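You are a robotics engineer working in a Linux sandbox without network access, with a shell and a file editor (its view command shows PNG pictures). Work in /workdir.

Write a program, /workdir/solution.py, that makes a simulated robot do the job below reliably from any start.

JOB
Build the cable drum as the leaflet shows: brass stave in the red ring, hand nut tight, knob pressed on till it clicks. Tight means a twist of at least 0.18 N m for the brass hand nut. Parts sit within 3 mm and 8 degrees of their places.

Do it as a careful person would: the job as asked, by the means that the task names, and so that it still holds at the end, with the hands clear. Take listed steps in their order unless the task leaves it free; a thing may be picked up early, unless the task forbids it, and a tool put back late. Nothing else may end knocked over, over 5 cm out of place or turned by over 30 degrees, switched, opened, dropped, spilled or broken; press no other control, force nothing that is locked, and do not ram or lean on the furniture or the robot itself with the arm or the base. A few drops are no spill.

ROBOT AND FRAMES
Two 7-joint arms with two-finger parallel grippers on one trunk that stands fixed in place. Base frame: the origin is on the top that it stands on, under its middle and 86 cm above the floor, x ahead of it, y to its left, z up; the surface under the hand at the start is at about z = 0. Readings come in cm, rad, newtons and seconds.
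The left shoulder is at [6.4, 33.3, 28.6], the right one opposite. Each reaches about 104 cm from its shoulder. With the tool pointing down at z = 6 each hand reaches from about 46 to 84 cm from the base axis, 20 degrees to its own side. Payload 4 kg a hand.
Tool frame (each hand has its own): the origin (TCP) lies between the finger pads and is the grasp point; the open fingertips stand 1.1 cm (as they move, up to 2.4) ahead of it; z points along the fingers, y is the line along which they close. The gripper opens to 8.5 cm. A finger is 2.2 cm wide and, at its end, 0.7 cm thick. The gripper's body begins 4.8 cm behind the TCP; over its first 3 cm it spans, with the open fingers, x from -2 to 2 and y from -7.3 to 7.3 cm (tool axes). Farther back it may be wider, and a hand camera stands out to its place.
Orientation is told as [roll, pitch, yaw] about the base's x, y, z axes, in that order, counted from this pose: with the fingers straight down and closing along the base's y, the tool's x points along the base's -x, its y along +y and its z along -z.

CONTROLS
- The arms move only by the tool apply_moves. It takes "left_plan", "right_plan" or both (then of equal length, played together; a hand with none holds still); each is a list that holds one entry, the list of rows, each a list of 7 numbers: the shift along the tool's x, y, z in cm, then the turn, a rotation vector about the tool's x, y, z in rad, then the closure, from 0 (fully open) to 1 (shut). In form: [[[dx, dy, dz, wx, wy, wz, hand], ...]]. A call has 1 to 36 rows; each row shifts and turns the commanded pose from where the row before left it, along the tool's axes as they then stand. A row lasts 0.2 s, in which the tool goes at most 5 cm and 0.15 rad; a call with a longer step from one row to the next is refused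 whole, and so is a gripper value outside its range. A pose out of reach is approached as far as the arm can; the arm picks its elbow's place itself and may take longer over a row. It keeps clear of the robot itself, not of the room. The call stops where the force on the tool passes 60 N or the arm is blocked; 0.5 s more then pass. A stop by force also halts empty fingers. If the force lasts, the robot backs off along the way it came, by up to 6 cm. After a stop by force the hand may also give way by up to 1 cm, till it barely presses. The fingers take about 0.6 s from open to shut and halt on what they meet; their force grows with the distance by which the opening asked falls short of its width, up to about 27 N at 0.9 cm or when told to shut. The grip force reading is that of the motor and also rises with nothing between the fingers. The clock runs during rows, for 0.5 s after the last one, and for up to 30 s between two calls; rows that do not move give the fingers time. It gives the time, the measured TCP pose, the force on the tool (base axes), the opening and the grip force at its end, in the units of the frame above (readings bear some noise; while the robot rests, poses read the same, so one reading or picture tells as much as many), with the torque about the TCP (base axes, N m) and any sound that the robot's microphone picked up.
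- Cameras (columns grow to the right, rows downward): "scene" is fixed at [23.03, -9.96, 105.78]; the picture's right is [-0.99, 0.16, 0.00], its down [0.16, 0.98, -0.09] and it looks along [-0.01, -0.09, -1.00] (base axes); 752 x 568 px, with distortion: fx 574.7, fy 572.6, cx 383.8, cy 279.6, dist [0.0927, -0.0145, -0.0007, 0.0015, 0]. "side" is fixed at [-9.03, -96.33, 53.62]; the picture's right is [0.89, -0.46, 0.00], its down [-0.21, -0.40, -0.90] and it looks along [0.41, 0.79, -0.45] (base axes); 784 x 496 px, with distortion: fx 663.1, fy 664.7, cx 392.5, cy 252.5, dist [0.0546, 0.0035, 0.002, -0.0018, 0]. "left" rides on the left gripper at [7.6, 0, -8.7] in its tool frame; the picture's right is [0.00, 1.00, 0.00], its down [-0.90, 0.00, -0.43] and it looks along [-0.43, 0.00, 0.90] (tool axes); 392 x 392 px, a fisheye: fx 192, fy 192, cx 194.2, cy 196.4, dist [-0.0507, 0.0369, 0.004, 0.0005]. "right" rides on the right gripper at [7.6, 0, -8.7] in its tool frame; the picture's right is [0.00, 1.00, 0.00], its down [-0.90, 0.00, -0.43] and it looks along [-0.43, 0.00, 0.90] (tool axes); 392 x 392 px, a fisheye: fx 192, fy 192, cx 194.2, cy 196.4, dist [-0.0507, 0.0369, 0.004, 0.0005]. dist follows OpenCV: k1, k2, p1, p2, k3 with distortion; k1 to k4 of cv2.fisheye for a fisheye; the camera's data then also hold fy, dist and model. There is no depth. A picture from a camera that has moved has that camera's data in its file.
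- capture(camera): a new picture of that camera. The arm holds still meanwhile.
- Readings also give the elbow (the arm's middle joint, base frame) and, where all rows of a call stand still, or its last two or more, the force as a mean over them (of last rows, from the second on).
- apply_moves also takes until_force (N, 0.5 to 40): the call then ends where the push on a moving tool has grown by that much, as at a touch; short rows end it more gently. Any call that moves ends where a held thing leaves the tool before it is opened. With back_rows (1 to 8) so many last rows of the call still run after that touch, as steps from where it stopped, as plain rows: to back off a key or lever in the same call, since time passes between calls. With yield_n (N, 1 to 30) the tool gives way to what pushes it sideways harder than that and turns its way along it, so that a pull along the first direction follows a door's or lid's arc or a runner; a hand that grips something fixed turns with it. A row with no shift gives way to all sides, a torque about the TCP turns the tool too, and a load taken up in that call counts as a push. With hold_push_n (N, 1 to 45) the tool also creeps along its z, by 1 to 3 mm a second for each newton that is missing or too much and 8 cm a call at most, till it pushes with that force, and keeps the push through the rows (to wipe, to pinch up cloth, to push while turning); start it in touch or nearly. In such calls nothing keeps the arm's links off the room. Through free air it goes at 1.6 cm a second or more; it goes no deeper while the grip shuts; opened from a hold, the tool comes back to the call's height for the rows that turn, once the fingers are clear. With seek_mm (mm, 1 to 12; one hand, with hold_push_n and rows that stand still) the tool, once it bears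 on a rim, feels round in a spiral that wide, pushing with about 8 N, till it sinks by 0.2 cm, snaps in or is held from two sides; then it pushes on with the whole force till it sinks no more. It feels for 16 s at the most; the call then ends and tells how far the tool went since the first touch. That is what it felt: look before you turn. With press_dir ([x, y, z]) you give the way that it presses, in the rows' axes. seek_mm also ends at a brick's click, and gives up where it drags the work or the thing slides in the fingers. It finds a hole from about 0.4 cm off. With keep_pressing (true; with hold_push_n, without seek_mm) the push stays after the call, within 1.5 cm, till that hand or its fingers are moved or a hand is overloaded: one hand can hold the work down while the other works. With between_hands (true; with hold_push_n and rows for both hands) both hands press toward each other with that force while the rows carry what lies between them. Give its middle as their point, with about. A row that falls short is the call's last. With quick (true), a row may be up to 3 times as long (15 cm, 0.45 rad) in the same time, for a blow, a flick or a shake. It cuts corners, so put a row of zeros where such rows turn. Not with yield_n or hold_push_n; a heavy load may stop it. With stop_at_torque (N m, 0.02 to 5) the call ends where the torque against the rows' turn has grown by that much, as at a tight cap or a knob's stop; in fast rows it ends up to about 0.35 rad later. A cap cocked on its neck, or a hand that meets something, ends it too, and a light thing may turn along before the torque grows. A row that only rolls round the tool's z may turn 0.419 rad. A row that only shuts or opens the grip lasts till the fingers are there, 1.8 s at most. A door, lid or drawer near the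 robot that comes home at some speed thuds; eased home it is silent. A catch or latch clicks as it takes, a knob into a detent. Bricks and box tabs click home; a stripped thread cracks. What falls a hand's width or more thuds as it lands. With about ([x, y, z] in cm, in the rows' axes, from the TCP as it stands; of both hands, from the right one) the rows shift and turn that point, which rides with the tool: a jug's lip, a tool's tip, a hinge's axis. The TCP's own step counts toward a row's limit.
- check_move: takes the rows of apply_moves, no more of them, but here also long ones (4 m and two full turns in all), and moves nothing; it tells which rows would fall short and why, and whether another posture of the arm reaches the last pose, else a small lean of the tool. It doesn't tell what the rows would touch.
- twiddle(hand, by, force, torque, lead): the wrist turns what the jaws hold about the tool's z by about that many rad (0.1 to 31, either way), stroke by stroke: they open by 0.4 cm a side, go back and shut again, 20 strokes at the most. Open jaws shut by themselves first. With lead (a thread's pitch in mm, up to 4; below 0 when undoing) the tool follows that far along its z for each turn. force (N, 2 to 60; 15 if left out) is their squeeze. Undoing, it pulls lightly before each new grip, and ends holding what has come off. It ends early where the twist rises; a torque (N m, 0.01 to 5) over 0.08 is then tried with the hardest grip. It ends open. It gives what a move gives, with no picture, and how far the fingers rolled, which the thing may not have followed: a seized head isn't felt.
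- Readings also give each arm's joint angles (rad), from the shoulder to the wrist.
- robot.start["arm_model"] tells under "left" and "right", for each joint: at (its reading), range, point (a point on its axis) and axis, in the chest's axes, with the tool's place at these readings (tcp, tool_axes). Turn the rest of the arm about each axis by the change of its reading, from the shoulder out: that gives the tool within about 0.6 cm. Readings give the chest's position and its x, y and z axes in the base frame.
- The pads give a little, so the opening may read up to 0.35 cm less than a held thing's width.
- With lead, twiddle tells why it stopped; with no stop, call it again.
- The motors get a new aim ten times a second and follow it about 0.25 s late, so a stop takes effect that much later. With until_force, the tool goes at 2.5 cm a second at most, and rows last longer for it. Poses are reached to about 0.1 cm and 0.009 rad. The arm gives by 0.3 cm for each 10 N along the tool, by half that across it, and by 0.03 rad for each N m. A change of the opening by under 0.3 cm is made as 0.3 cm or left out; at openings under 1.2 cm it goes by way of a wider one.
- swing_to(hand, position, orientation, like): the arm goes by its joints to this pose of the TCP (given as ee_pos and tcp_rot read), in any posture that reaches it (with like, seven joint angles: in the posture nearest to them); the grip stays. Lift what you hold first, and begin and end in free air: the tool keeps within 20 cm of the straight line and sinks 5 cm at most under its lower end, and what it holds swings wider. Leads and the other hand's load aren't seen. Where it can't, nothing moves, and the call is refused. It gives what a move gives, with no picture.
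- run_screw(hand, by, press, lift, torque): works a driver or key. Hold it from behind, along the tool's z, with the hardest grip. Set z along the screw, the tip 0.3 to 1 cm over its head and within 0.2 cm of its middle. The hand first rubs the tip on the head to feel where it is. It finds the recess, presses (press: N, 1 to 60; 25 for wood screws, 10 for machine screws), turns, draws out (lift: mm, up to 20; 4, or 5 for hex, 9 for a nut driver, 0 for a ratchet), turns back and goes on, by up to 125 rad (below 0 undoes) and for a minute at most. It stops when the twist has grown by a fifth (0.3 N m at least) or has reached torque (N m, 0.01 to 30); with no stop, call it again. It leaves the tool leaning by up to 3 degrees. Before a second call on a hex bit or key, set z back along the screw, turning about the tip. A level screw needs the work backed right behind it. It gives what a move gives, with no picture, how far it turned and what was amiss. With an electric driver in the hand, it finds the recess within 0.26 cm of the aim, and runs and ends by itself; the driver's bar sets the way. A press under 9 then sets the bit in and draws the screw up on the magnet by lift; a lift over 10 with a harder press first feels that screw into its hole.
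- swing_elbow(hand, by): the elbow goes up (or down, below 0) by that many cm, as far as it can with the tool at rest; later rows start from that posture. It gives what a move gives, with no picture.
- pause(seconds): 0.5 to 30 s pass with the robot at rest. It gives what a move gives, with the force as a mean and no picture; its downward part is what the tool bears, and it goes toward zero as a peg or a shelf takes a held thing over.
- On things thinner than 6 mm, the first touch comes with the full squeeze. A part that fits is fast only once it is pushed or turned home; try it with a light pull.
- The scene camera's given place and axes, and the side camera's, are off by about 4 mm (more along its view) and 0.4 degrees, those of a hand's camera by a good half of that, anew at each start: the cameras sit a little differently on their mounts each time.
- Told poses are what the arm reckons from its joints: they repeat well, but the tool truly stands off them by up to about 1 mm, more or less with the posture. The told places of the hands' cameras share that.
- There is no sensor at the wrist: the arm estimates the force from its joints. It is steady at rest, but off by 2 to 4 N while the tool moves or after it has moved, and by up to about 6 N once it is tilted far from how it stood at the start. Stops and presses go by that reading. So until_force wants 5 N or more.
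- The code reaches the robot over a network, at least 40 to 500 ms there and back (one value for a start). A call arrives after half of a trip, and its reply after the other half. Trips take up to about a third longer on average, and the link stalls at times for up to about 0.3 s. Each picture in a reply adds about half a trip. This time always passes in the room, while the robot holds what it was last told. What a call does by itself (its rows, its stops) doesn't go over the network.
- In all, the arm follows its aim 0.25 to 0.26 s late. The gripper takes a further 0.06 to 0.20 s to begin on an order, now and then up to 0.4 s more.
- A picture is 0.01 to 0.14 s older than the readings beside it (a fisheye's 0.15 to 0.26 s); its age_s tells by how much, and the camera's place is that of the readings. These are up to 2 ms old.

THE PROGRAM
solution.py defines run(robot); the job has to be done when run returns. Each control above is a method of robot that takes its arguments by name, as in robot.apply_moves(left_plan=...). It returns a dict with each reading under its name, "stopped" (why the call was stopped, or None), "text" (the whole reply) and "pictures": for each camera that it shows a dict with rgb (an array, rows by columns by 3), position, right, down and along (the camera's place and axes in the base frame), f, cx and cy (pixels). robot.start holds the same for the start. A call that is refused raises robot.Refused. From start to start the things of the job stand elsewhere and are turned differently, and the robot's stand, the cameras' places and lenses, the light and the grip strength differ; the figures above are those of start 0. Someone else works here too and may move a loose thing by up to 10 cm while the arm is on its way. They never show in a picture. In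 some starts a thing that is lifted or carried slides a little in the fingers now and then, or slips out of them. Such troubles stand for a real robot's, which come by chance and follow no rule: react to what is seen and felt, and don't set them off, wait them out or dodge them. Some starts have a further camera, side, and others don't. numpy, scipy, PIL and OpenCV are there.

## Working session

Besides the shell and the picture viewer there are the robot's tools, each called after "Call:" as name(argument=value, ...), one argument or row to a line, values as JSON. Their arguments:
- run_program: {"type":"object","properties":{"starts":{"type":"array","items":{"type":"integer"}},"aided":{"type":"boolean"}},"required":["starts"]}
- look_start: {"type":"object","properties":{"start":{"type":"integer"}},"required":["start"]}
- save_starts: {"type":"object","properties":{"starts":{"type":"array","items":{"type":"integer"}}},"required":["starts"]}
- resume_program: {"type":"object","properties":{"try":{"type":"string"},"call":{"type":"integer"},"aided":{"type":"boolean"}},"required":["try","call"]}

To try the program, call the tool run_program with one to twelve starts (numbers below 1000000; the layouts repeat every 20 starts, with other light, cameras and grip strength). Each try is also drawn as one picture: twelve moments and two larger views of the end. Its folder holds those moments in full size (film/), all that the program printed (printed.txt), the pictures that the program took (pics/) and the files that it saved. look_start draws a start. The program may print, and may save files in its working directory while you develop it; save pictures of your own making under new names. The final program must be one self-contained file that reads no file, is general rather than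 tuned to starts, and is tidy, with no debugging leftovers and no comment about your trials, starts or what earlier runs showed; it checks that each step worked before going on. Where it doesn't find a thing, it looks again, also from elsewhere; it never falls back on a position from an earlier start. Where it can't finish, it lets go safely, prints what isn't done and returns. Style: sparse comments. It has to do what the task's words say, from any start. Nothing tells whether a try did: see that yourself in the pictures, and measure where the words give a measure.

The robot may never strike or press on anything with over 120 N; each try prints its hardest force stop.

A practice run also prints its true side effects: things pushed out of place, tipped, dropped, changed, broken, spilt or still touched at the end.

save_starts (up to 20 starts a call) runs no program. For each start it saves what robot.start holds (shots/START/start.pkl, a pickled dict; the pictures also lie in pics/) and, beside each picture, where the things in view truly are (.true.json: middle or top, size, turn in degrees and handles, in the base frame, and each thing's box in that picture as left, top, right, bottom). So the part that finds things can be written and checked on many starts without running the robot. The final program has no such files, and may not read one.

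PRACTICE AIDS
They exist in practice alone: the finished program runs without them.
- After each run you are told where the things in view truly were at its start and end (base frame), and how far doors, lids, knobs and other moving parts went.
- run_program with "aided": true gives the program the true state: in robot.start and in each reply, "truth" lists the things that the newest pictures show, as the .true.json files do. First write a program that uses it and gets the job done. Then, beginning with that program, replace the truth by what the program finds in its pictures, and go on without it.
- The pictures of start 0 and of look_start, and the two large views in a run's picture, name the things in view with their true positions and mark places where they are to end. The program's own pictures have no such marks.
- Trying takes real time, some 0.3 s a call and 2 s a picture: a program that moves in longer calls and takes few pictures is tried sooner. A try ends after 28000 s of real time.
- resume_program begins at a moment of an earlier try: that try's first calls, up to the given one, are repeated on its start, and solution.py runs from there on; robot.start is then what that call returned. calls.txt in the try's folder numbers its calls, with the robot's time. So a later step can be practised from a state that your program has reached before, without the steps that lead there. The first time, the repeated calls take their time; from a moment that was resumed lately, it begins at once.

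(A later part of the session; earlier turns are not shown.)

```bash
cd /workdir && cat src/90_job.py
```

```text
# ---------------------------------------------------------------- the job

ATTEMPTS = 12
NUDGES = sorted(itertools.product((0, 1, -1, 2, -2, 3, -3), (0, 1, -1, 2, -2), (0, 1, -1, 2, -2)),
                key=lambda nudge: np.square(nudge) @ (1, 1.5, 0.8))  # across the fingers, along them, about the axis
LEAD_MM, TWIST_AIM, TWIST_TIGHT, TWIST_LOOSE = 1.25, 0.36, 0.27, 0.12


class Job(Bench):
    def __init__(self, robot):
        super().__init__(robot)
        self.failed, self.lost, self.retreat = [], None, None

    def switch_to(self, hand):
        if hand is not self.hand:
            self.park(self.hand)
            self.hand = hand
            if hand is not self.worker:
                with suppress(Unreachable):
                    self.calibrate(self.looks_at(self.base.pose[:3, 3] + EZ, 3))

    def around_part(self, part, hand=None):
        """What a hand has to keep clear of in taking the part. An idle hand counts on the other making way."""
        hand = hand or self.hand
        things = self.obstacles() if hand is self.hand else self.known() + self.room
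        return [thing for thing in things if thing is not part]

    def close_in(self, part, plan):
        """Comes down over a loose part as planned, and gives it as it is seen from there."""
        hand, tool = self.hand, plan.grip.poses[plan.turn]
        hand.open_to(plan.grip.opening)
        self.go_to_first(hand, [plan.posture])
        shots = [self.look()]
        if self.drum_is_gone(shots[0]):
            if self.find_drum() > 0.5:
                raise Trouble('the drum has been moved')
            self.go_to_first(hand, [plan.posture])
        self.loose.remove(part)
        self.lost = part = Thing(part.body, plan.pose)
        self.retreat = (plan.pose @ tool)[:3, 3] + plan.way
        for last in (False, True):
            if last:
                hand.ease(shifted(part.pose @ tool, plan.way[2]))
                shots.append(self.look())
            part = self.sight_part(part, shots)
            if last and part.body is SPROCKET and not hexagon_agrees(part.pose, shots[-1]):
                part = Thing(SPROCKET, part.pose @ spin(np.pi / 6))
            if apart(part.pose @ tool, plan.pose @ tool)[0] > 0.5 or apart(part.pose, plan.pose)[1] > 0.2:
                self.loose.insert(0, part)
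                self.lost = None
                raise Trouble(f'the {part.body.name} does not lie as was thought')
        return part

    def take(self, part, plan):
        """Takes a loose part as planned and lifts it."""
        hand, grip = self.hand, plan.grip
        part = self.close_in(part, plan)
        goal = part.pose @ grip.poses[plan.turn]
        self.failed.append(goal)
        self.taken.append(part)
        hand.ease(shifted(goal, plan.way[1]))
        hand.glide(goal, pace=0.5, until_force=TOUCH)
        if apart(hand.pose, goal)[0] > 0.45:
            raise Trouble(f'the fingers do not get round the {part.body.name}')
        hand.open_to(0)
        if not -0.3 < hand.gap - grip.width < 0.18:
            hand.open_to(grip.opening)
            raise Trouble(f'the fingers did not close well on the {part.body.name}')
        held = inverse(hand.pose) @ part.pose
        held[1, 3] = (inverse(goal) @ part.pose)[1, 3]
        hand.load, self.lost = Thing(part.body, held), None
        self.failed.pop()
        self.back_off()

    def back_off(self):
        """Leaves by the way that the hand came down."""
        hand, way, self.retreat = self.hand, self.retreat, None
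        height = hand.pose[2, 3]
        if way is not None and height < way[-1, 2] - 0.3:
            ahead = way[way[:, 2] > height + 0.3] - [np.interp(height, way[:, 2], line) for line in way.T]
            stopped = hand.glide(*(shifted(hand.pose, shift) for shift in ahead[[0, -1]]), pace=1.5)
            if stopped:
                raise Trouble(f'the hand was stopped on its way up: {stopped}')

    def let_go(self):
        """Opens a little and leaves. The part counts as lost till it has been seen again."""
        hand = self.hand
        self.lost, hand.load = hand.held, None
        hand.open_to(hand.gap + 0.9)
        self.back_off()

    def lay_down(self):
        """Lays the load on a free place, if possible so that it can go to its seat from there."""
        hand, load = self.hand, self.hand.load
        options = list(layings(hand, self.obstacles(), self.free_spots(load.body), hand.pose, load, hand.gap))
        things, step = self.known() + self.room, step_for(load.body)
        handy = (option for option in options
                 if plan_to_seat(self.worker, things, self.base, step, Thing(load.body, option[0] @ load.pose), []))
        for tool, way, posture in itertools.chain(handy, options):
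            with suppress(Unreachable):
                self.go_to_first(hand, [posture])
                self.retreat = tool[:3, 3] + way
                hand.glide(shifted(tool, way[1]), raised(tool, -0.5), pace=0.5, until_force=TOUCH)
                return self.let_go()
        raise Impasse(f'there is no place to lay the {hand.load.body.name} down')

    def drag(self, part, plan, shift):
        """Slides a loose part along the bench under the shut fingers."""
        hand, part = self.hand, self.close_in(part, plan)
        goal = part.pose @ plan.grip.poses[plan.turn]
        hand.glide(shifted(goal, plan.way[1]), raised(goal, -0.5), pace=0.2, until_force=TOUCH - 2)
        self.lost = Thing(part.body, shifted(part.pose, shift))
        hand.glide(shifted(hand.pose, shift), pace=0.5, until_force=3 * TOUCH)
        self.back_off()

    def make_room(self, part):
        """Moves the part or one of its neighbours to a free place, or else slides the part into the open."""
        gaps = {other: other.distance(carry(part.pose, part.body.hull)).min() for other in self.loose}
        neighbours = sorted((other for other in gaps if other is not part and gaps[other] < 6), key=gaps.get)
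        for thing in [part] + neighbours[:3]:
            spots = self.free_spots(thing.body)
            for hand in (self.worker, self.other(self.worker)):
                plan = plan_to_move(hand, self.around_part(thing, hand), self.base, thing, spots, self.failed)
                if plan and hand is not self.hand:
                    self.switch_to(hand)
                    plan = plan_to_move(hand, self.around_part(thing), self.base, thing, spots, self.failed)
                if plan:
                    self.take(thing, plan)
                    return self.lay_down()
        self.switch_to(self.worker)
        planned = plan_to_drag(self.hand, self.around_part(part), self.base, part)
        if planned:
            return self.drag(part, *planned)
        raise Impasse(f'neither hand can take the {part.body.name}')

    def fetch(self, step):
        """Takes the step's part. Where that needs room first, makes room and leaves the hand empty."""
        self.switch_to(self.worker)
        parts, plans = [part for part in self.loose if part.body is step.body], []
        for part in parts:
            plan = plan_to_seat(self.hand, self.around_part(part), self.base, step, part, self.failed)
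            if plan:
                plans.append((plan, part))
            if plan and (plan.cost < 3 or tilt(part.pose) > 0.1):
                return self.take(part, plan)
            if not plan and self.base.distance(part.middle) < 2:
                return self.make_room(part)
        if plans:
            return self.take(*min(plans, key=lambda pair: pair[0].cost)[::-1])
        return self.make_room(parts[0])

    def aim(self):
        """Corrects the load's place and the drum's from one picture. Gives how well it shows each."""
        shot = self.look()
        return self.sight_load(shot), self.sight_drum(shot, [self.hand.held])

    def hover_over(self, step):
        """Brings the load above its seat. Gives the seat, turned as the hand can best reach it."""
        hand, seats, searched = self.hand, step.seat @ SPINS[::TURNS // step.folds], False
        for _ in range(4):
            before = self.base.pose @ inverse(hand.load.pose)
            tools = self.base.pose @ seats @ inverse(hand.load.pose)
            options = seatings(hand, self.obstacles(), self.base, step, tools, hand.gap)
            _, index, _ = options[self.go_to_first(hand, [posture for _, _, posture in options])]
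            if not self.aim()[1] and not searched:
                searched = True
                self.find_drum()
            elif np.less(apart(before, self.base.pose @ inverse(hand.load.pose)), (0.5, 0.1)).all():
                return seats[index]
        raise Trouble(f'the {step.body.name} cannot be lined up')

    def lower(self, step):
        """Lowers the load along its guide to its seat, feeling about where it is blocked. False if it stays blocked."""
        hand, seat, height = self.hand, self.hover_over(step), step.mouth
        along = unit(hand.pose[:3, 1] * (1, 1, 0))
        across = np.cross(EZ, along)

        def tool_at(rise, nudge=(0, 0, 0)):
            pose = self.base.pose @ seat @ spin(nudge[2] * step.play) @ inverse(hand.load.pose)
            return shifted(pose, 0.1 * (nudge[0] * across + nudge[1] * along) + rise * EZ)

        self.retreat = np.array([tool_at(rise)[:3, 3] for rise in (0, step.hover)])
        least, nudges = np.inf, NUDGES[:1]
        while nudges:
            nudge = nudges.pop(0)
            hand.ease(tool_at(height + 0.7))
            if self.aim()[0] < 0.2 and least < np.inf:
                raise Trouble(f'the {step.body.name} has shifted in the fingers')
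            hand.glide(tool_at(height + 0.3, nudge), pace=0.2, until_force=TOUCH)
            hand.glide(tool_at(-0.5, nudge), pace=0.3, until_force=TOUCH - 1)
            if not hand.holds:
                raise Trouble(f'the {step.body.name} slipped')
            height = hand.held.pose[2, 3] - seat[2, 3]
            if height < step.catch:
                return True
            if height < least - 0.6:
                keyed = step.play and height < step.catch + 0.9
                least, nudges = height, [nudge for nudge in NUDGES if keyed or not nudge[2]][:20]
        return False

    def seat(self, step):
        if not self.lower(step):
            self.back_off()
            self.find_drum()
            if not self.lower(step):
                raise Trouble(f'the {step.body.name} does not go on')
        self.let_go()

    def drum_with(self, steps):
        return Thing(reduce(lambda body, step: body.joined(step.body, step.seat[:3, 3]), steps, BASE), self.base.pose)

    def on_its_seat(self, step):
        """Looks whether the part sits where it should. If it is stuck higher on its guide, it counts as loose again."""
        body, yaw = step.body, heading(inverse(self.base.pose) @ self.lost.pose)
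        shots, enough = [self.look()], 0.42 if body in (FLANGE, SPROCKET) else 0.3
        while True:
            self.sight_drum(shots[-1], [Thing(body, self.base.pose @ step.seat @ spin(yaw))])
            seat = raised(self.base.pose @ step.seat @ spin(yaw), step.early)
            sags = [seat @ frame(rot=turn(EY * angle)) for angle in ((0, 0.12, 0.24) if body is CRANK else (0,))]
            home = best_on_guide(body, sags, shots, self.base)
            rises = np.outer(np.arange(0.6, step.mouth + 0.7, 0.1), EZ)
            higher = best_on_guide(body, [slide(body, seat, shots, rises, [self.base])[0]], shots, self.base)
            stuck = higher[0].pose[2, 3] > seat[2, 3] + 0.5 and higher[1] > max(home[1] + 0.06, 0.3)
            if home[1] > enough + 0.06 * (len(shots) == 1) and not stuck:
                self.seated.append(step)
                self.base, self.lost = self.drum_with(self.seated), None
                return True
            if len(shots) > 1:
                break
            shots += self.looks_at(seat[:3, 3], 2)
        if stuck:
            self.lost = None
            self.loose.insert(0, higher[0])
        return False

    def check_staves(self):
        """Before the flange covers them, puts back the staves that no longer stand in their holes."""
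        flange = next(part for part in self.loose if part.body is FLANGE)
        if self.base.distance(flange.middle) < 2:
            self.make_room(flange)
            raise Trouble('the top flange lay on the staves')
        shots = self.looks_at(self.base.pose[:3, 3] + 4 * EZ, 2, SLANT)
        if not self.sight_drum(shots[-1]):
            self.find_drum()
            shots = self.looks_at(self.base.pose[:3, 3] + 4 * EZ, 2, SLANT)
        missing = [step for step in self.seated if step.body in STAVES and best_on_guide(
            step.body, [self.base.pose @ step.seat], shots, self.drum_with(set(self.seated) - {step}))[1] < 0.3]
        self.seated = [step for step in self.seated if step not in missing]
        self.base = self.drum_with(self.seated)
        for step in missing:
            self.lost = Thing(step.body, self.base.pose @ step.seat)
            self.install(step)

    def recover(self):
        """Gets the hand clear and empty after a mishap."""
        hand = self.hand
        if hand.load:
            self.link.call('pause', seconds=1.0)
        if hand.load and not hand.holds:
            self.lost, hand.load = hand.held, None
        self.back_off()
        if hand.load:
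            self.lay_down()

    def install(self, step):
        """Fetches and seats the step's part, again and again if need be, till it is seen on its seat."""
        self.failed, self.link.sounds = [], ''
        reason, recounted = f'the {step.body.name} does not stay on its seat', False
        for _ in range(ATTEMPTS):
            try:
                self.recover()
                if self.lost and self.lost.body is step.body:
                    over_seat = np.hypot(*local(self.base.pose @ step.seat, self.lost.pose[:3, 3])[:2]) < 1.5
                    if over_seat and self.on_its_seat(step):
                        return
                if self.lost:
                    self.loose.insert(0, self.search(self.lost))
                    self.lost = None
                if len(self.failed) == 2 and not recounted:
                    recounted = True
                    self.recount(self.failed[-1][:3, 3])
                if step.body is FLANGE:
                    self.check_staves()
                self.fetch(step)
                if self.hand.load:
                    self.seat(step)
            except Impasse:
                raise
            except Trouble as trouble:
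                reason = str(trouble)
        raise Impasse(reason)

    def upright_over(self, point, gap):
        """Goes above a point of the drum, free to roll clockwise. Gives the pose with the fingertips at that point."""
        hand, balls, rolls = self.hand, sweep_balls(gap), np.linspace(0, 2.5, 6)
        sign = np.sign(hand.arm.axes[6] @ hand.arm.home_tool[:3, 2])
        hand.open_to(gap)
        for searched in (False, True):
            things = self.obstacles()
            goals = frame(carry(self.base.pose, point)) @ SPINS @ frame(EZ * tip_depth(gap), TOOL_DOWN)
            tight = np.min([hand_clearance(things[:-1], goals @ spin(roll), balls) for roll in rolls], 0) < 0.5
            options = sorted(hand.options(things, shifted(goals, 4.5 * EZ), 10.0 * tight, balls, 0.5),
                             key=lambda option: option[0] + abs(option[2][6] + sign * rolls.mean()))
            self.go_to_first(hand, [posture for _, _, posture in options])
            if self.sight_drum(self.look()) or searched:
                break
            self.find_drum()
        upright = swing(hand.pose[:3, 2], -EZ) @ hand.pose[:3, :3]
        return frame(carry(self.base.pose, point) + EZ * tip_depth(gap), upright)

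    def touch_top(self, step):
        """Rests the shut fingers on the step's part. Gives how far it stands above its seat."""
        level = self.upright_over(step.seat[:3, 3] + EZ * step.body.height, 0.0)
        self.hand.ease(raised(level, step.catch + 0.4))
        self.hand.glide(raised(level, -0.6), pace=0.2, until_force=TOUCH - 2)
        return self.hand.pose[2, 3] - level[2, 3]

    def nip_up(self, opening):
        """Turns the nut on in small steps while pressing the drum to the bench. Gives the twist that it bore twice."""
        hand, twists = self.hand, []
        for push in (12, 12, 14, 16):
            free, most = hand.twist, 0.0
            hand.open_to(0)
            for _ in range(10):
                hand.follow([hand.pose @ spin(0.05)] * 3, hold_push_n=push, keep_pressing=True)
                grown = hand.twist - free
                if grown > TWIST_AIM or TWIST_TIGHT < grown < most:
                    break
                most = max(most, grown)
            held = hand.twist
            hand.open_to(opening)
            twists.append(held - hand.twist)
            if len(twists) > 1 and (min(twists[-2:]) >= TWIST_TIGHT or max(twists) < TWIST_LOOSE):
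                break
        return min(twists[-2:])

    def tighten(self, step):
        """Runs the nut down its thread and nips it up."""
        hand, opening, down, twist = self.hand, step.width + 1.2, False, 0.0
        for _ in range(12):
            hand.ease(self.upright_over(step.seat[:3, 3] + 0.5 * EZ, opening))
            if down:
                twist = self.nip_up(opening)
                down = twist > TWIST_LOOSE
            else:
                down = self.link.call('twiddle', hand=hand.side, by=31.0, lead=LEAD_MM, torque=0.08)
            hand.glide(raised(hand.pose, 4.5))
            if twist >= TWIST_TIGHT:
                break
        else:
            raise Impasse('the hand nut does not come tight')
        rise = self.touch_top(step)
        hand.glide(raised(hand.pose, 4.5))
        if rise > 0.3:
            raise Impasse('the hand nut binds above its seat')
        self.sight_crank()

    def sight_crank(self):
        """Turns the drum's frame with the crank, which has play on its hexagon till the nut clamps it."""
        crank = self.base.pose @ step_for(CRANK).seat
        shots = self.looks_at(carry(crank, EX * CRANK_THROW / 2), 2)
        nut = [Thing(NUT, self.base.pose @ step_for(NUT).seat)]
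        guesses = [slide(CRANK, crank @ spin(a), shots, window(0.3, 0.15), nut) for a in np.linspace(-0.3, 0.3, 21)]
        found = fit(CRANK, max(guesses, key=merit_of)[0], shots, FLAT, others=nut)
        if found.support > DRUM_SEEN:
            self.base = Thing(self.base.body, found.pose @ inverse(step_for(CRANK).seat))

    def press_on(self, step):
        hand = self.hand

        def clicked():
            return 'snap' in self.link.sounds or 'click' in self.link.sounds

        self.touch_top(step)
        for force in (15, 25, 35, 45):
            if not clicked():
                hand.follow([hand.pose] * 6, hold_push_n=force)
        if not clicked():
            hand.glide(raised(hand.pose, -1.6), pace=0.1)
        hand.glide(raised(hand.pose, 4.5))
        if not clicked():
            raise Impasse('the knob does not click')

    def withdraw(self):
        """Leaves the hand empty and clear of the work."""
        hand = self.hand
        with suppress(Trouble):
            self.recover()
        with suppress(Trouble):
            if hand.load:
                self.retreat = hand.pose[:3, 3] - np.outer((30, 0), EZ)
                hand.glide(raised(hand.pose, -30), until_force=TOUCH)
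                self.let_go()
            hand.ease(raised(hand.pose, 6))


def run(robot):
    job, undone = Job(robot), list(STEPS)
    try:
        job.take_stock()
        for step in STEPS:
            job.install(step)
            if step.body is NUT:
                job.tighten(step)
            if step.body is KNOB:
                job.press_on(step)
            undone.remove(step)
    except Trouble as trouble:
        print(f'Stopped: {trouble}. Not done: ' + ', '.join(step.body.name for step in undone) + '.')
    job.withdraw()
```

```bash
cd /workdir && cat src/70_bench.py
```

```text
# ---------------------------------------------------------------- the bench

UNSEEN = Thing(Body('what may stand on the bench', [box(-60, 120, -110, 110, 0, 8.5)]), np.eye(4))
DRUM_SEEN, DRUM_GONE = 0.37, 0.34
SLANT = 0.5
FOLDED = (-2.5, -1.0, -0.6, 1.6, 0, 0.4, 0), (2.5, 0.5, 0.6, 2.25, 0, 1.6, 0)  # joint ranges of an arm at rest


def openness(things, spots, body):
    """How much room there is at spots of the bench for the body and for a hand above it."""
    return clearance(things, spots[:, None] + np.outer((0.5, 11, 22), EZ), np.array([body.reach, 5, 8]), 4, -99)


class Bench:
    """The robot's two hands, what is known of the things around them, and the pictures that tell it."""

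    def __init__(self, robot):
        self.link = Link(robot)
        self.hands = [Hand(self.link, side) for side in HANDS]
        self.hand = self.worker = self.hands[0]
        self.room, self.trays, self.loose, self.taken, self.seated, self.shots = [], [], [], [], [], []
        self.base = self.leaflet = None

    def other(self, hand):
        return self.hands[hand is self.hands[0]]

    def obstacles(self, hand=None):
        hand = hand or self.hand
        return TRUNK + hand.column + self.other(hand).as_obstacle() + self.room + self.trays + self.loose + [self.base]

    def shot(self, camera, picture):
        blockers = [piece for hand in self.hands for piece in hand.as_blockers(hand.side == camera)]
        if camera not in HANDS:
            return Shot(picture, Mount(camera_pose(picture)), blockers=blockers)
        hand = self.hands[HANDS.index(camera)]
        return Shot(picture, hand.mount, hand.pose, blockers)

    def look(self, camera=None):
        if not all(hand.settled for hand in self.hands):
            self.link.call('pause', seconds=0.5)
            for hand in self.hands:
                hand.settled = True
        camera = camera or self.hand.side
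        return self.shot(camera, self.link.robot.capture(camera=camera)['pictures'][camera])

    def go_to_first(self, hand, postures):
        """Goes to the first of the postures to which there is a way, and gives its index."""
        for index, posture in enumerate(postures[:5]):
            with suppress(Unreachable):
                hand.travel(self.obstacles(hand) + [UNSEEN], posture)
                return index
        raise Unreachable(f'the {hand.side} arm finds no way to where it should be')

    def look_at(self, target, distance, unlike=(), slant=0.0, axis=EZ):
        """A picture of the target from above, with the camera turned otherwise than in the shots unlike.

        With slant, it is taken from aside by that angle, and across the axis if that leans.
        """
        views = [self.hand.viewpoints(target, distance * scale) for scale in (1, 1.25)]
        goals = np.concatenate([poses for poses, _ in views])
        costs = np.concatenate([2 * leans + 0.8 * i for i, (_, leans) in enumerate(views)])
        for shot in unlike:
            costs += 3 * np.maximum(goals[:, :3, 0] @ shot.carrier[:3, 0] + 0.2, 0)
        if slant:
            eyes = (goals @ self.hand.mount.pose)[:, :3, 3]
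            ways = unit(eyes - target)
            costs += 7 * np.maximum(slant - np.arccos(ways[:, 2]), 0) + 5 * np.abs(ways[:, :2] @ axis[:2])
            costs += 4 * self.base.hides(eyes, target + EZ)
        options = self.hand.options(self.obstacles() + [UNSEEN], goals, costs, self.hand.balls, 2.0)
        self.go_to_first(self.hand, [posture for _, _, posture in options])
        return self.look()

    def survey_spots(self):
        """Points on either side of the base, along the wall, where the parts are laid out."""
        x, y, _ = local(self.leaflet, self.base.pose[:3, 3])
        return carry(self.leaflet, np.array([(-12, y + 20, 1), (-24, y + 19, 1), (-25, y - 14, 1), (-25, y - 30, 1),
                                             (-12, y - 28, 1), (-12, y - 14, 1)]))

    def park(self, hand):
        """Takes a hand out of the way of the other."""
        worker = self.other(hand)
        postures = worker.arm.postures(np.array([frame(spot + EZ * z, turn(EZ * yaw) @ TOOL_DOWN) for z in (5, 20)
                                                 for spot in self.survey_spots() for yaw in (0, 2)])).reshape(-1, 7)
        postures = postures[~np.isnan(postures[:, 0])]
        swept = np.vstack([worker.arm.limbs(postures).reshape(-1, 3), worker.arm.tool(postures)[:, :3, 3]])
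        arm, start = hand.arm, hand.posture
        folded = np.random.default_rng(0).uniform(*FOLDED, (1500, 7))
        folded[:, 6] = np.clip(start[6], -2.5, 2.5)
        tools, limbs = arm.tool(folded)[:, :3, 3], arm.limbs(folded)
        gaps = cKDTree(swept).query(np.concatenate([limbs, tools[:, None]], 1))[0].min(1)
        room = arm.clearance(self.obstacles(hand) + [UNSEEN], folded, hand.balls, 5.0)
        fine = (room > 3.5) & (tools[:, 2] > 28) & (limbs[:, -1, 2] < 66)
        costs = (0.25 * np.maximum(35 - gaps, 0) + 0.1 * np.maximum(local(self.leaflet, tools)[:, 0] + 10, 0)
                 + np.abs(folded - start).max(1))
        self.go_to_first(hand, folded[fine][np.argsort(costs[fine])])

    def set_room(self, leaflet):
        self.leaflet = leaflet
        self.room = [Thing(SHEET, leaflet @ SHEET_LEAN, 0.6)] + [Thing(body, leaflet) for body in KEEP_OUT]

    def looks_at(self, target, count, slant=0.0, axis=EZ):
        shots = []
        for _ in range(count):
            shots.append(self.look_at(target, 23, shots, slant, axis))
        return shots

    def get_bearings(self):
        """Finds the drum and the leaflet in the fixed cameras, and chooses the hand that is nearer to them."""
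        pictures, shots = self.link.readings['pictures'], []
        for _ in range(3):
            shots += [self.shot(camera, pictures[camera]) for camera in pictures]
            self.base = find_base(shots)
            leaflet = self.base and find_leaflet(shots, self.base.middle)
            if leaflet is not None:
                break
            for hand in self.hands:
                hand.glide(shifted(hand.pose, 4 * EZ + 7 * EY * np.sign(hand.arm.shoulder[1])), until_force=8)
            pictures = {camera: self.link.robot.capture(camera=camera)['pictures'][camera] for camera in pictures}
        else:
            raise Trouble('the drum shaft and the leaflet are not in sight')
        self.set_room(leaflet)
        self.hand = self.worker = min(self.hands, key=lambda hand: np.linalg.norm(hand.arm.shoulder - self.base.middle))
        self.park(self.other(self.hand))

    def calibrate(self, shots):
        """Corrects the hand camera's mount, and the drum's place, from looks at the drum from several sides."""
        reaches = 4, 4, 3, 3, 2, 1.5, 1.5, 1.2
        self.base = fit(self.base.body, self.base.pose, shots, FLAT, reaches, mount=self.hand.mount)

    def survey(self):
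        spots = self.survey_spots()
        shots = [self.look_at(spot, 22, self.shots[i:i + 1]) for i, spot in enumerate(spots[:2])]
        shots += self.looks_at(self.base.pose[:3, 3] + EZ, 3)
        self.shots = shots + [self.look_at(spot, 22, self.shots[i:i + 1]) for i, spot in enumerate(spots[2:], 5)]

    def patch(self, shots, further=0):
        """The stretch of the bench on which the parts are laid out, or a wider one."""
        y = local(self.leaflet, self.base.pose[:3, 3])[1]
        return Patch(shots, self.leaflet, (-40 - 3 * further, 2 + further), (y - 43 - further, y + 33 + further))

    def fixtures(self):
        columns = self.hands[0].column + self.hands[1].column
        return TRUNK + columns + [Thing(SHEET_MASK, self.leaflet @ SHEET_LEAN), self.base]

    def known(self, but=None):
        return [thing for thing in self.fixtures() + self.trays + self.loose if thing is not but]

    def find_trays(self):
        """The two trays, with the staves and the washer on them."""
        for attempt in range(4):
            self.survey()
            self.base = find_base(self.shots) or self.base
            self.calibrate(self.shots)
            if attempt < 2 and any(self.drum_is_gone(shot) for shot in self.shots):
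                continue
            patch, self.trays, self.loose = self.patch(self.shots), [], []
            for full, tray, stuff, slots in ((FULL_RACK, STAVE_TRAY, AMBER, RACK),
                                             (FULL_POST, SMALL_TRAY, STEEL, [(WASHER, 1.8 * EZ)])):
                found = find_tray(full, patch.spots(stuff, 1.25, 3, self.known())[0][:8], self.shots, self.known())
                if found:
                    self.trays.append(Thing(tray, found.pose))
                    self.loose += [Thing(body, found.pose @ frame(offset)) for body, offset in slots]
            if len(self.trays) == 2:
                return patch
        raise Trouble('the trays are not in sight')

    def take_stock(self):
        self.get_bearings()
        patch, doubtful = self.find_trays(), []
        for body in (FLANGE, CRANK, COLLAR, BEARING, NUT, SPROCKET, KNOB, SLEEVE):
            found, worth = find_part(body, patch, self.known())
            if worth > PLAUSIBLE and (body in TWO_ENDED or tilt(found.pose) < (0.3 if body is KNOB else 0.7)):
                self.loose.append(found)
            else:
                doubtful.append(found or Thing(body, self.base.pose))
        for part in doubtful:
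            self.loose.append(self.search(part))

    def hiding_places(self):
        """Points on and beside the drum, where a part does not stand out."""
        points = [with_z(polar(3.5, around(6)), 8 if self.covered else 2), with_z(polar(8, around(12)), 1)]
        if any(step.body is CRANK for step in self.seated):
            points.append([(2.5, 0, 14), (4.5, 0, 14)])
        return carry(self.base.pose, np.vstack(points))

    def search(self, lost):
        """Looks for a part: below where it was lost, then around there, then all over the bench."""
        body, near, shots, examined = lost.body, lost.middle * (1, 1, 0) + EZ, [], []
        rings = [near + with_z(polar(radius, around(count)), 0) for radius, count in ((11, 4), (28, 8))]
        hints, origins = [near], [part for part in self.taken[-1:] if part.body is body]
        for spots, enough in zip(([near] * 2, rings[0], self.survey_spots(), rings[1], self.survey_spots()),
                                 (PLAUSIBLE, PLAUSIBLE, PLAUSIBLE, 0.19, 0.16)):
            for spot in spots:
                if -56 < local(self.leaflet, spot)[0] < 2:
                    with suppress(Unreachable):
                        beside = [shot for shot in shots if np.hypot(*(shot.eye - spot)[:2]) < 14]
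                        shots.append(self.look_at(spot, 23, beside, SLANT * (len(shots) < 2)))
            found, worth = find_part(body, self.patch(shots, 6), self.known(), hints, origins)
            if (worth > 0.1 and (worth < SURE or np.sin(tilt(found.pose)) > 0.3)
                    and all(np.linalg.norm(found.middle - spot) > 3 for spot in examined)):
                examined.append(found.middle)
                with suppress(Unreachable):
                    shots += self.looks_at(found.middle, 2, SLANT, found.pose[:3, 2])
                found, worth = find_part(body, self.patch(shots, 6), self.known(), [found.middle], origins)
            if worth > enough:
                return found
            hints = [near, *examined, *self.hiding_places()]
        raise Impasse(f'the {body.name} is not in sight')

    def recount(self, place):
        """Looks whether the loose parts around a place still lie as they did, and finds those that do not."""
        for part in [part for part in self.loose if part.distance(place) < 14]:
            try:
                self.sight_part(part, [self.look_at(part.middle, 20)])
            except Trouble:
                self.loose.remove(part)
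                with suppress(Trouble):
                    part = self.search(part)
                self.loose.append(part)

    def free_spots(self, body):
        """Places on the bare bench near the drum with room for the body and the hand, the best first."""
        spots = self.base.pose[:3, 3] + with_z(np.vstack([polar(r, around(30)) for r in (12, 15, 18, 22, 26)]), 0)
        gaps = openness(self.known() + self.room, spots, body)
        bare = seen_as(self.shots, spots[:, None] + with_z(polar(body.reach + 1, around(8)), 0), WOOD)[0].mean(1)
        reach = np.abs(np.linalg.norm((spots - self.worker.arm.shoulder)[:, :2], axis=1) - 45)
        worth = np.where(gaps > 1, gaps + 5 * np.minimum(bare, 0.6) - 0.3 * np.maximum(reach - 12, 0), -99)
        chosen = []
        for i in np.argsort(-worth):
            if worth[i] > 2 and all(np.linalg.norm(spots[i] - spot) > 5 for spot in chosen):
                chosen.append(spots[i])
        return chosen[:5]

    def sight_part(self, part, shots):
        """The loose part, corrected by close shots. Raises Trouble if they do not show it there."""
        others = self.known(but=part)
        steady = abs(steady_tilt(part.body, part.pose) - tilt(part.pose)) < 0.003
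        fits = [fit(part.body, pose, shots[-1:] if steady else shots, FLAT if steady else LEANING, others=others)
                for pose in (part.pose, slide(part.body, part.pose, shots[-1:], window(0.75, 0.15), others)[0])]
        found, worth = max(((found, merit(found, shots[-1:], others)) for found in fits), key=merit_of)
        if worth < DOUBTFUL:
            raise Trouble(f'the {part.body.name} is not where it was')
        return found

    @property
    def covered(self):
        """Whether the flange is over the staves, where it hides how the drum is turned."""
        return bool(self.trays) and not any(part.body is FLANGE for part in self.loose)

    def drum_in_view(self, shot, others=()):
        return shot.shows(carry(self.base.pose, with_z(polar(6, around(16)), 1.2)), others).mean() > 0.6

    def sight_drum(self, shot, others=()):
        """Corrects the drum's place from a close shot. False if the shot does not show it there."""
        body, others = self.base.body, list(others) + self.loose
        slack = FLAT if self.drum_in_view(shot, others) and not self.covered else UNTURNED
        found = fit(body, self.base.pose, [shot], slack, others=others)
        rivals = [self.base.pose @ spin(angle) for angle in (-0.17, 0.17) if slack is FLAT]
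        if found.support < 0.45:
            rivals.append(slide(body, self.base.pose, [shot], window(1.6, 0.2), others)[0])
        for pose in rivals:
            moved = fit(body, pose, [shot], slack, (4, 3, 2, 1.5), others)
            found = moved if moved.support > found.support + 0.07 else found
        if found.support > DRUM_SEEN:
            self.base = found
        return found.support > DRUM_SEEN

    def drum_is_gone(self, shot):
        """Whether a shot that has the drum's place well in view shows no drum there."""
        return (self.drum_in_view(shot) and np.linalg.norm(self.base.middle - shot.eye) < 38
                and fit(self.base.body, self.base.pose, [shot], UNTURNED, others=self.loose).support < DRUM_GONE)

    def find_drum(self):
        """Looks for the drum around the place where it stood. Gives how far it has been moved."""
        hand, body, before, shots = self.hand, self.base.body, self.base.pose, []
        hand.ease(raised(hand.pose, max(19 - placed(hand.pose, hand.balls)[:, 2].min(), 0)), pace=2.0)
        for _ in range(4):
            shots.append(self.look_at(before[:3, 3] + 12 * EZ, 23, shots))
            if hand.load:
                shots[-1].clear = shots[-1].without([hand.held])
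            if len(shots) == 1:
                continue
            patch = Patch(shots, before, (-20, 20), (-20, 20), [6.9 if self.covered else 1.2], 0.6)
            for centre in patch.spots(BLACK, 6.3, others=self.loose)[0][:3]:
                guesses = [slide(body, frame(centre * (1, 1, 0), before[:3, :3]) @ spin(a), shots, window(2.4, 0.2))
                           for a in np.linspace(-0.45, 0.45, 11)]
                found = fit(body, max(guesses, key=merit_of)[0], shots, FLAT, (4, 3, 2, 1.5), self.loose)
                if found.support > DRUM_SEEN:
                    unturned = fit(body, frame(found.pose[:3, 3], before[:3, :3]), shots, UNTURNED, others=self.loose)
                    self.base = unturned if apart(found.pose, before)[1] < 0.05 and self.covered else found
                    return apart(self.base.pose, before)[0]
        raise Impasse('the drum is not in sight')

    def sight_load(self, shot):
        """Corrects how the hand holds its load, which may have slid between the fingers. Gives how well it shows."""
        hand, held, closing = self.hand, self.hand.held, self.hand.pose[:3, 1]
        if held.body is KNOB:
            held = Thing(KNOB, rolled_knob(held.pose, closing, shot, [self.base]))
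        axis = held.pose[:3, 2]
        across = unit(np.cross(closing, axis))
        slack, axes = HELD_BY_FLATS if held.body is SPROCKET else HELD, np.column_stack([across, closing, axis])
        shifts = np.outer(np.arange(-0.6, 0.65, 0.1), across)
        starts = held.pose, slide(held.body, held.pose, [shot], shifts, [self.base])[0]
        found, slid = (fit(held.body, pose, [shot], slack, others=[self.base], axes=axes) for pose in starts)
        found = slid if slid.support > found.support + 0.07 else found
        if found.support > 0.35:
            hand.load = Thing(held.body, inverse(hand.pose) @ found.pose)
        return found.support
```

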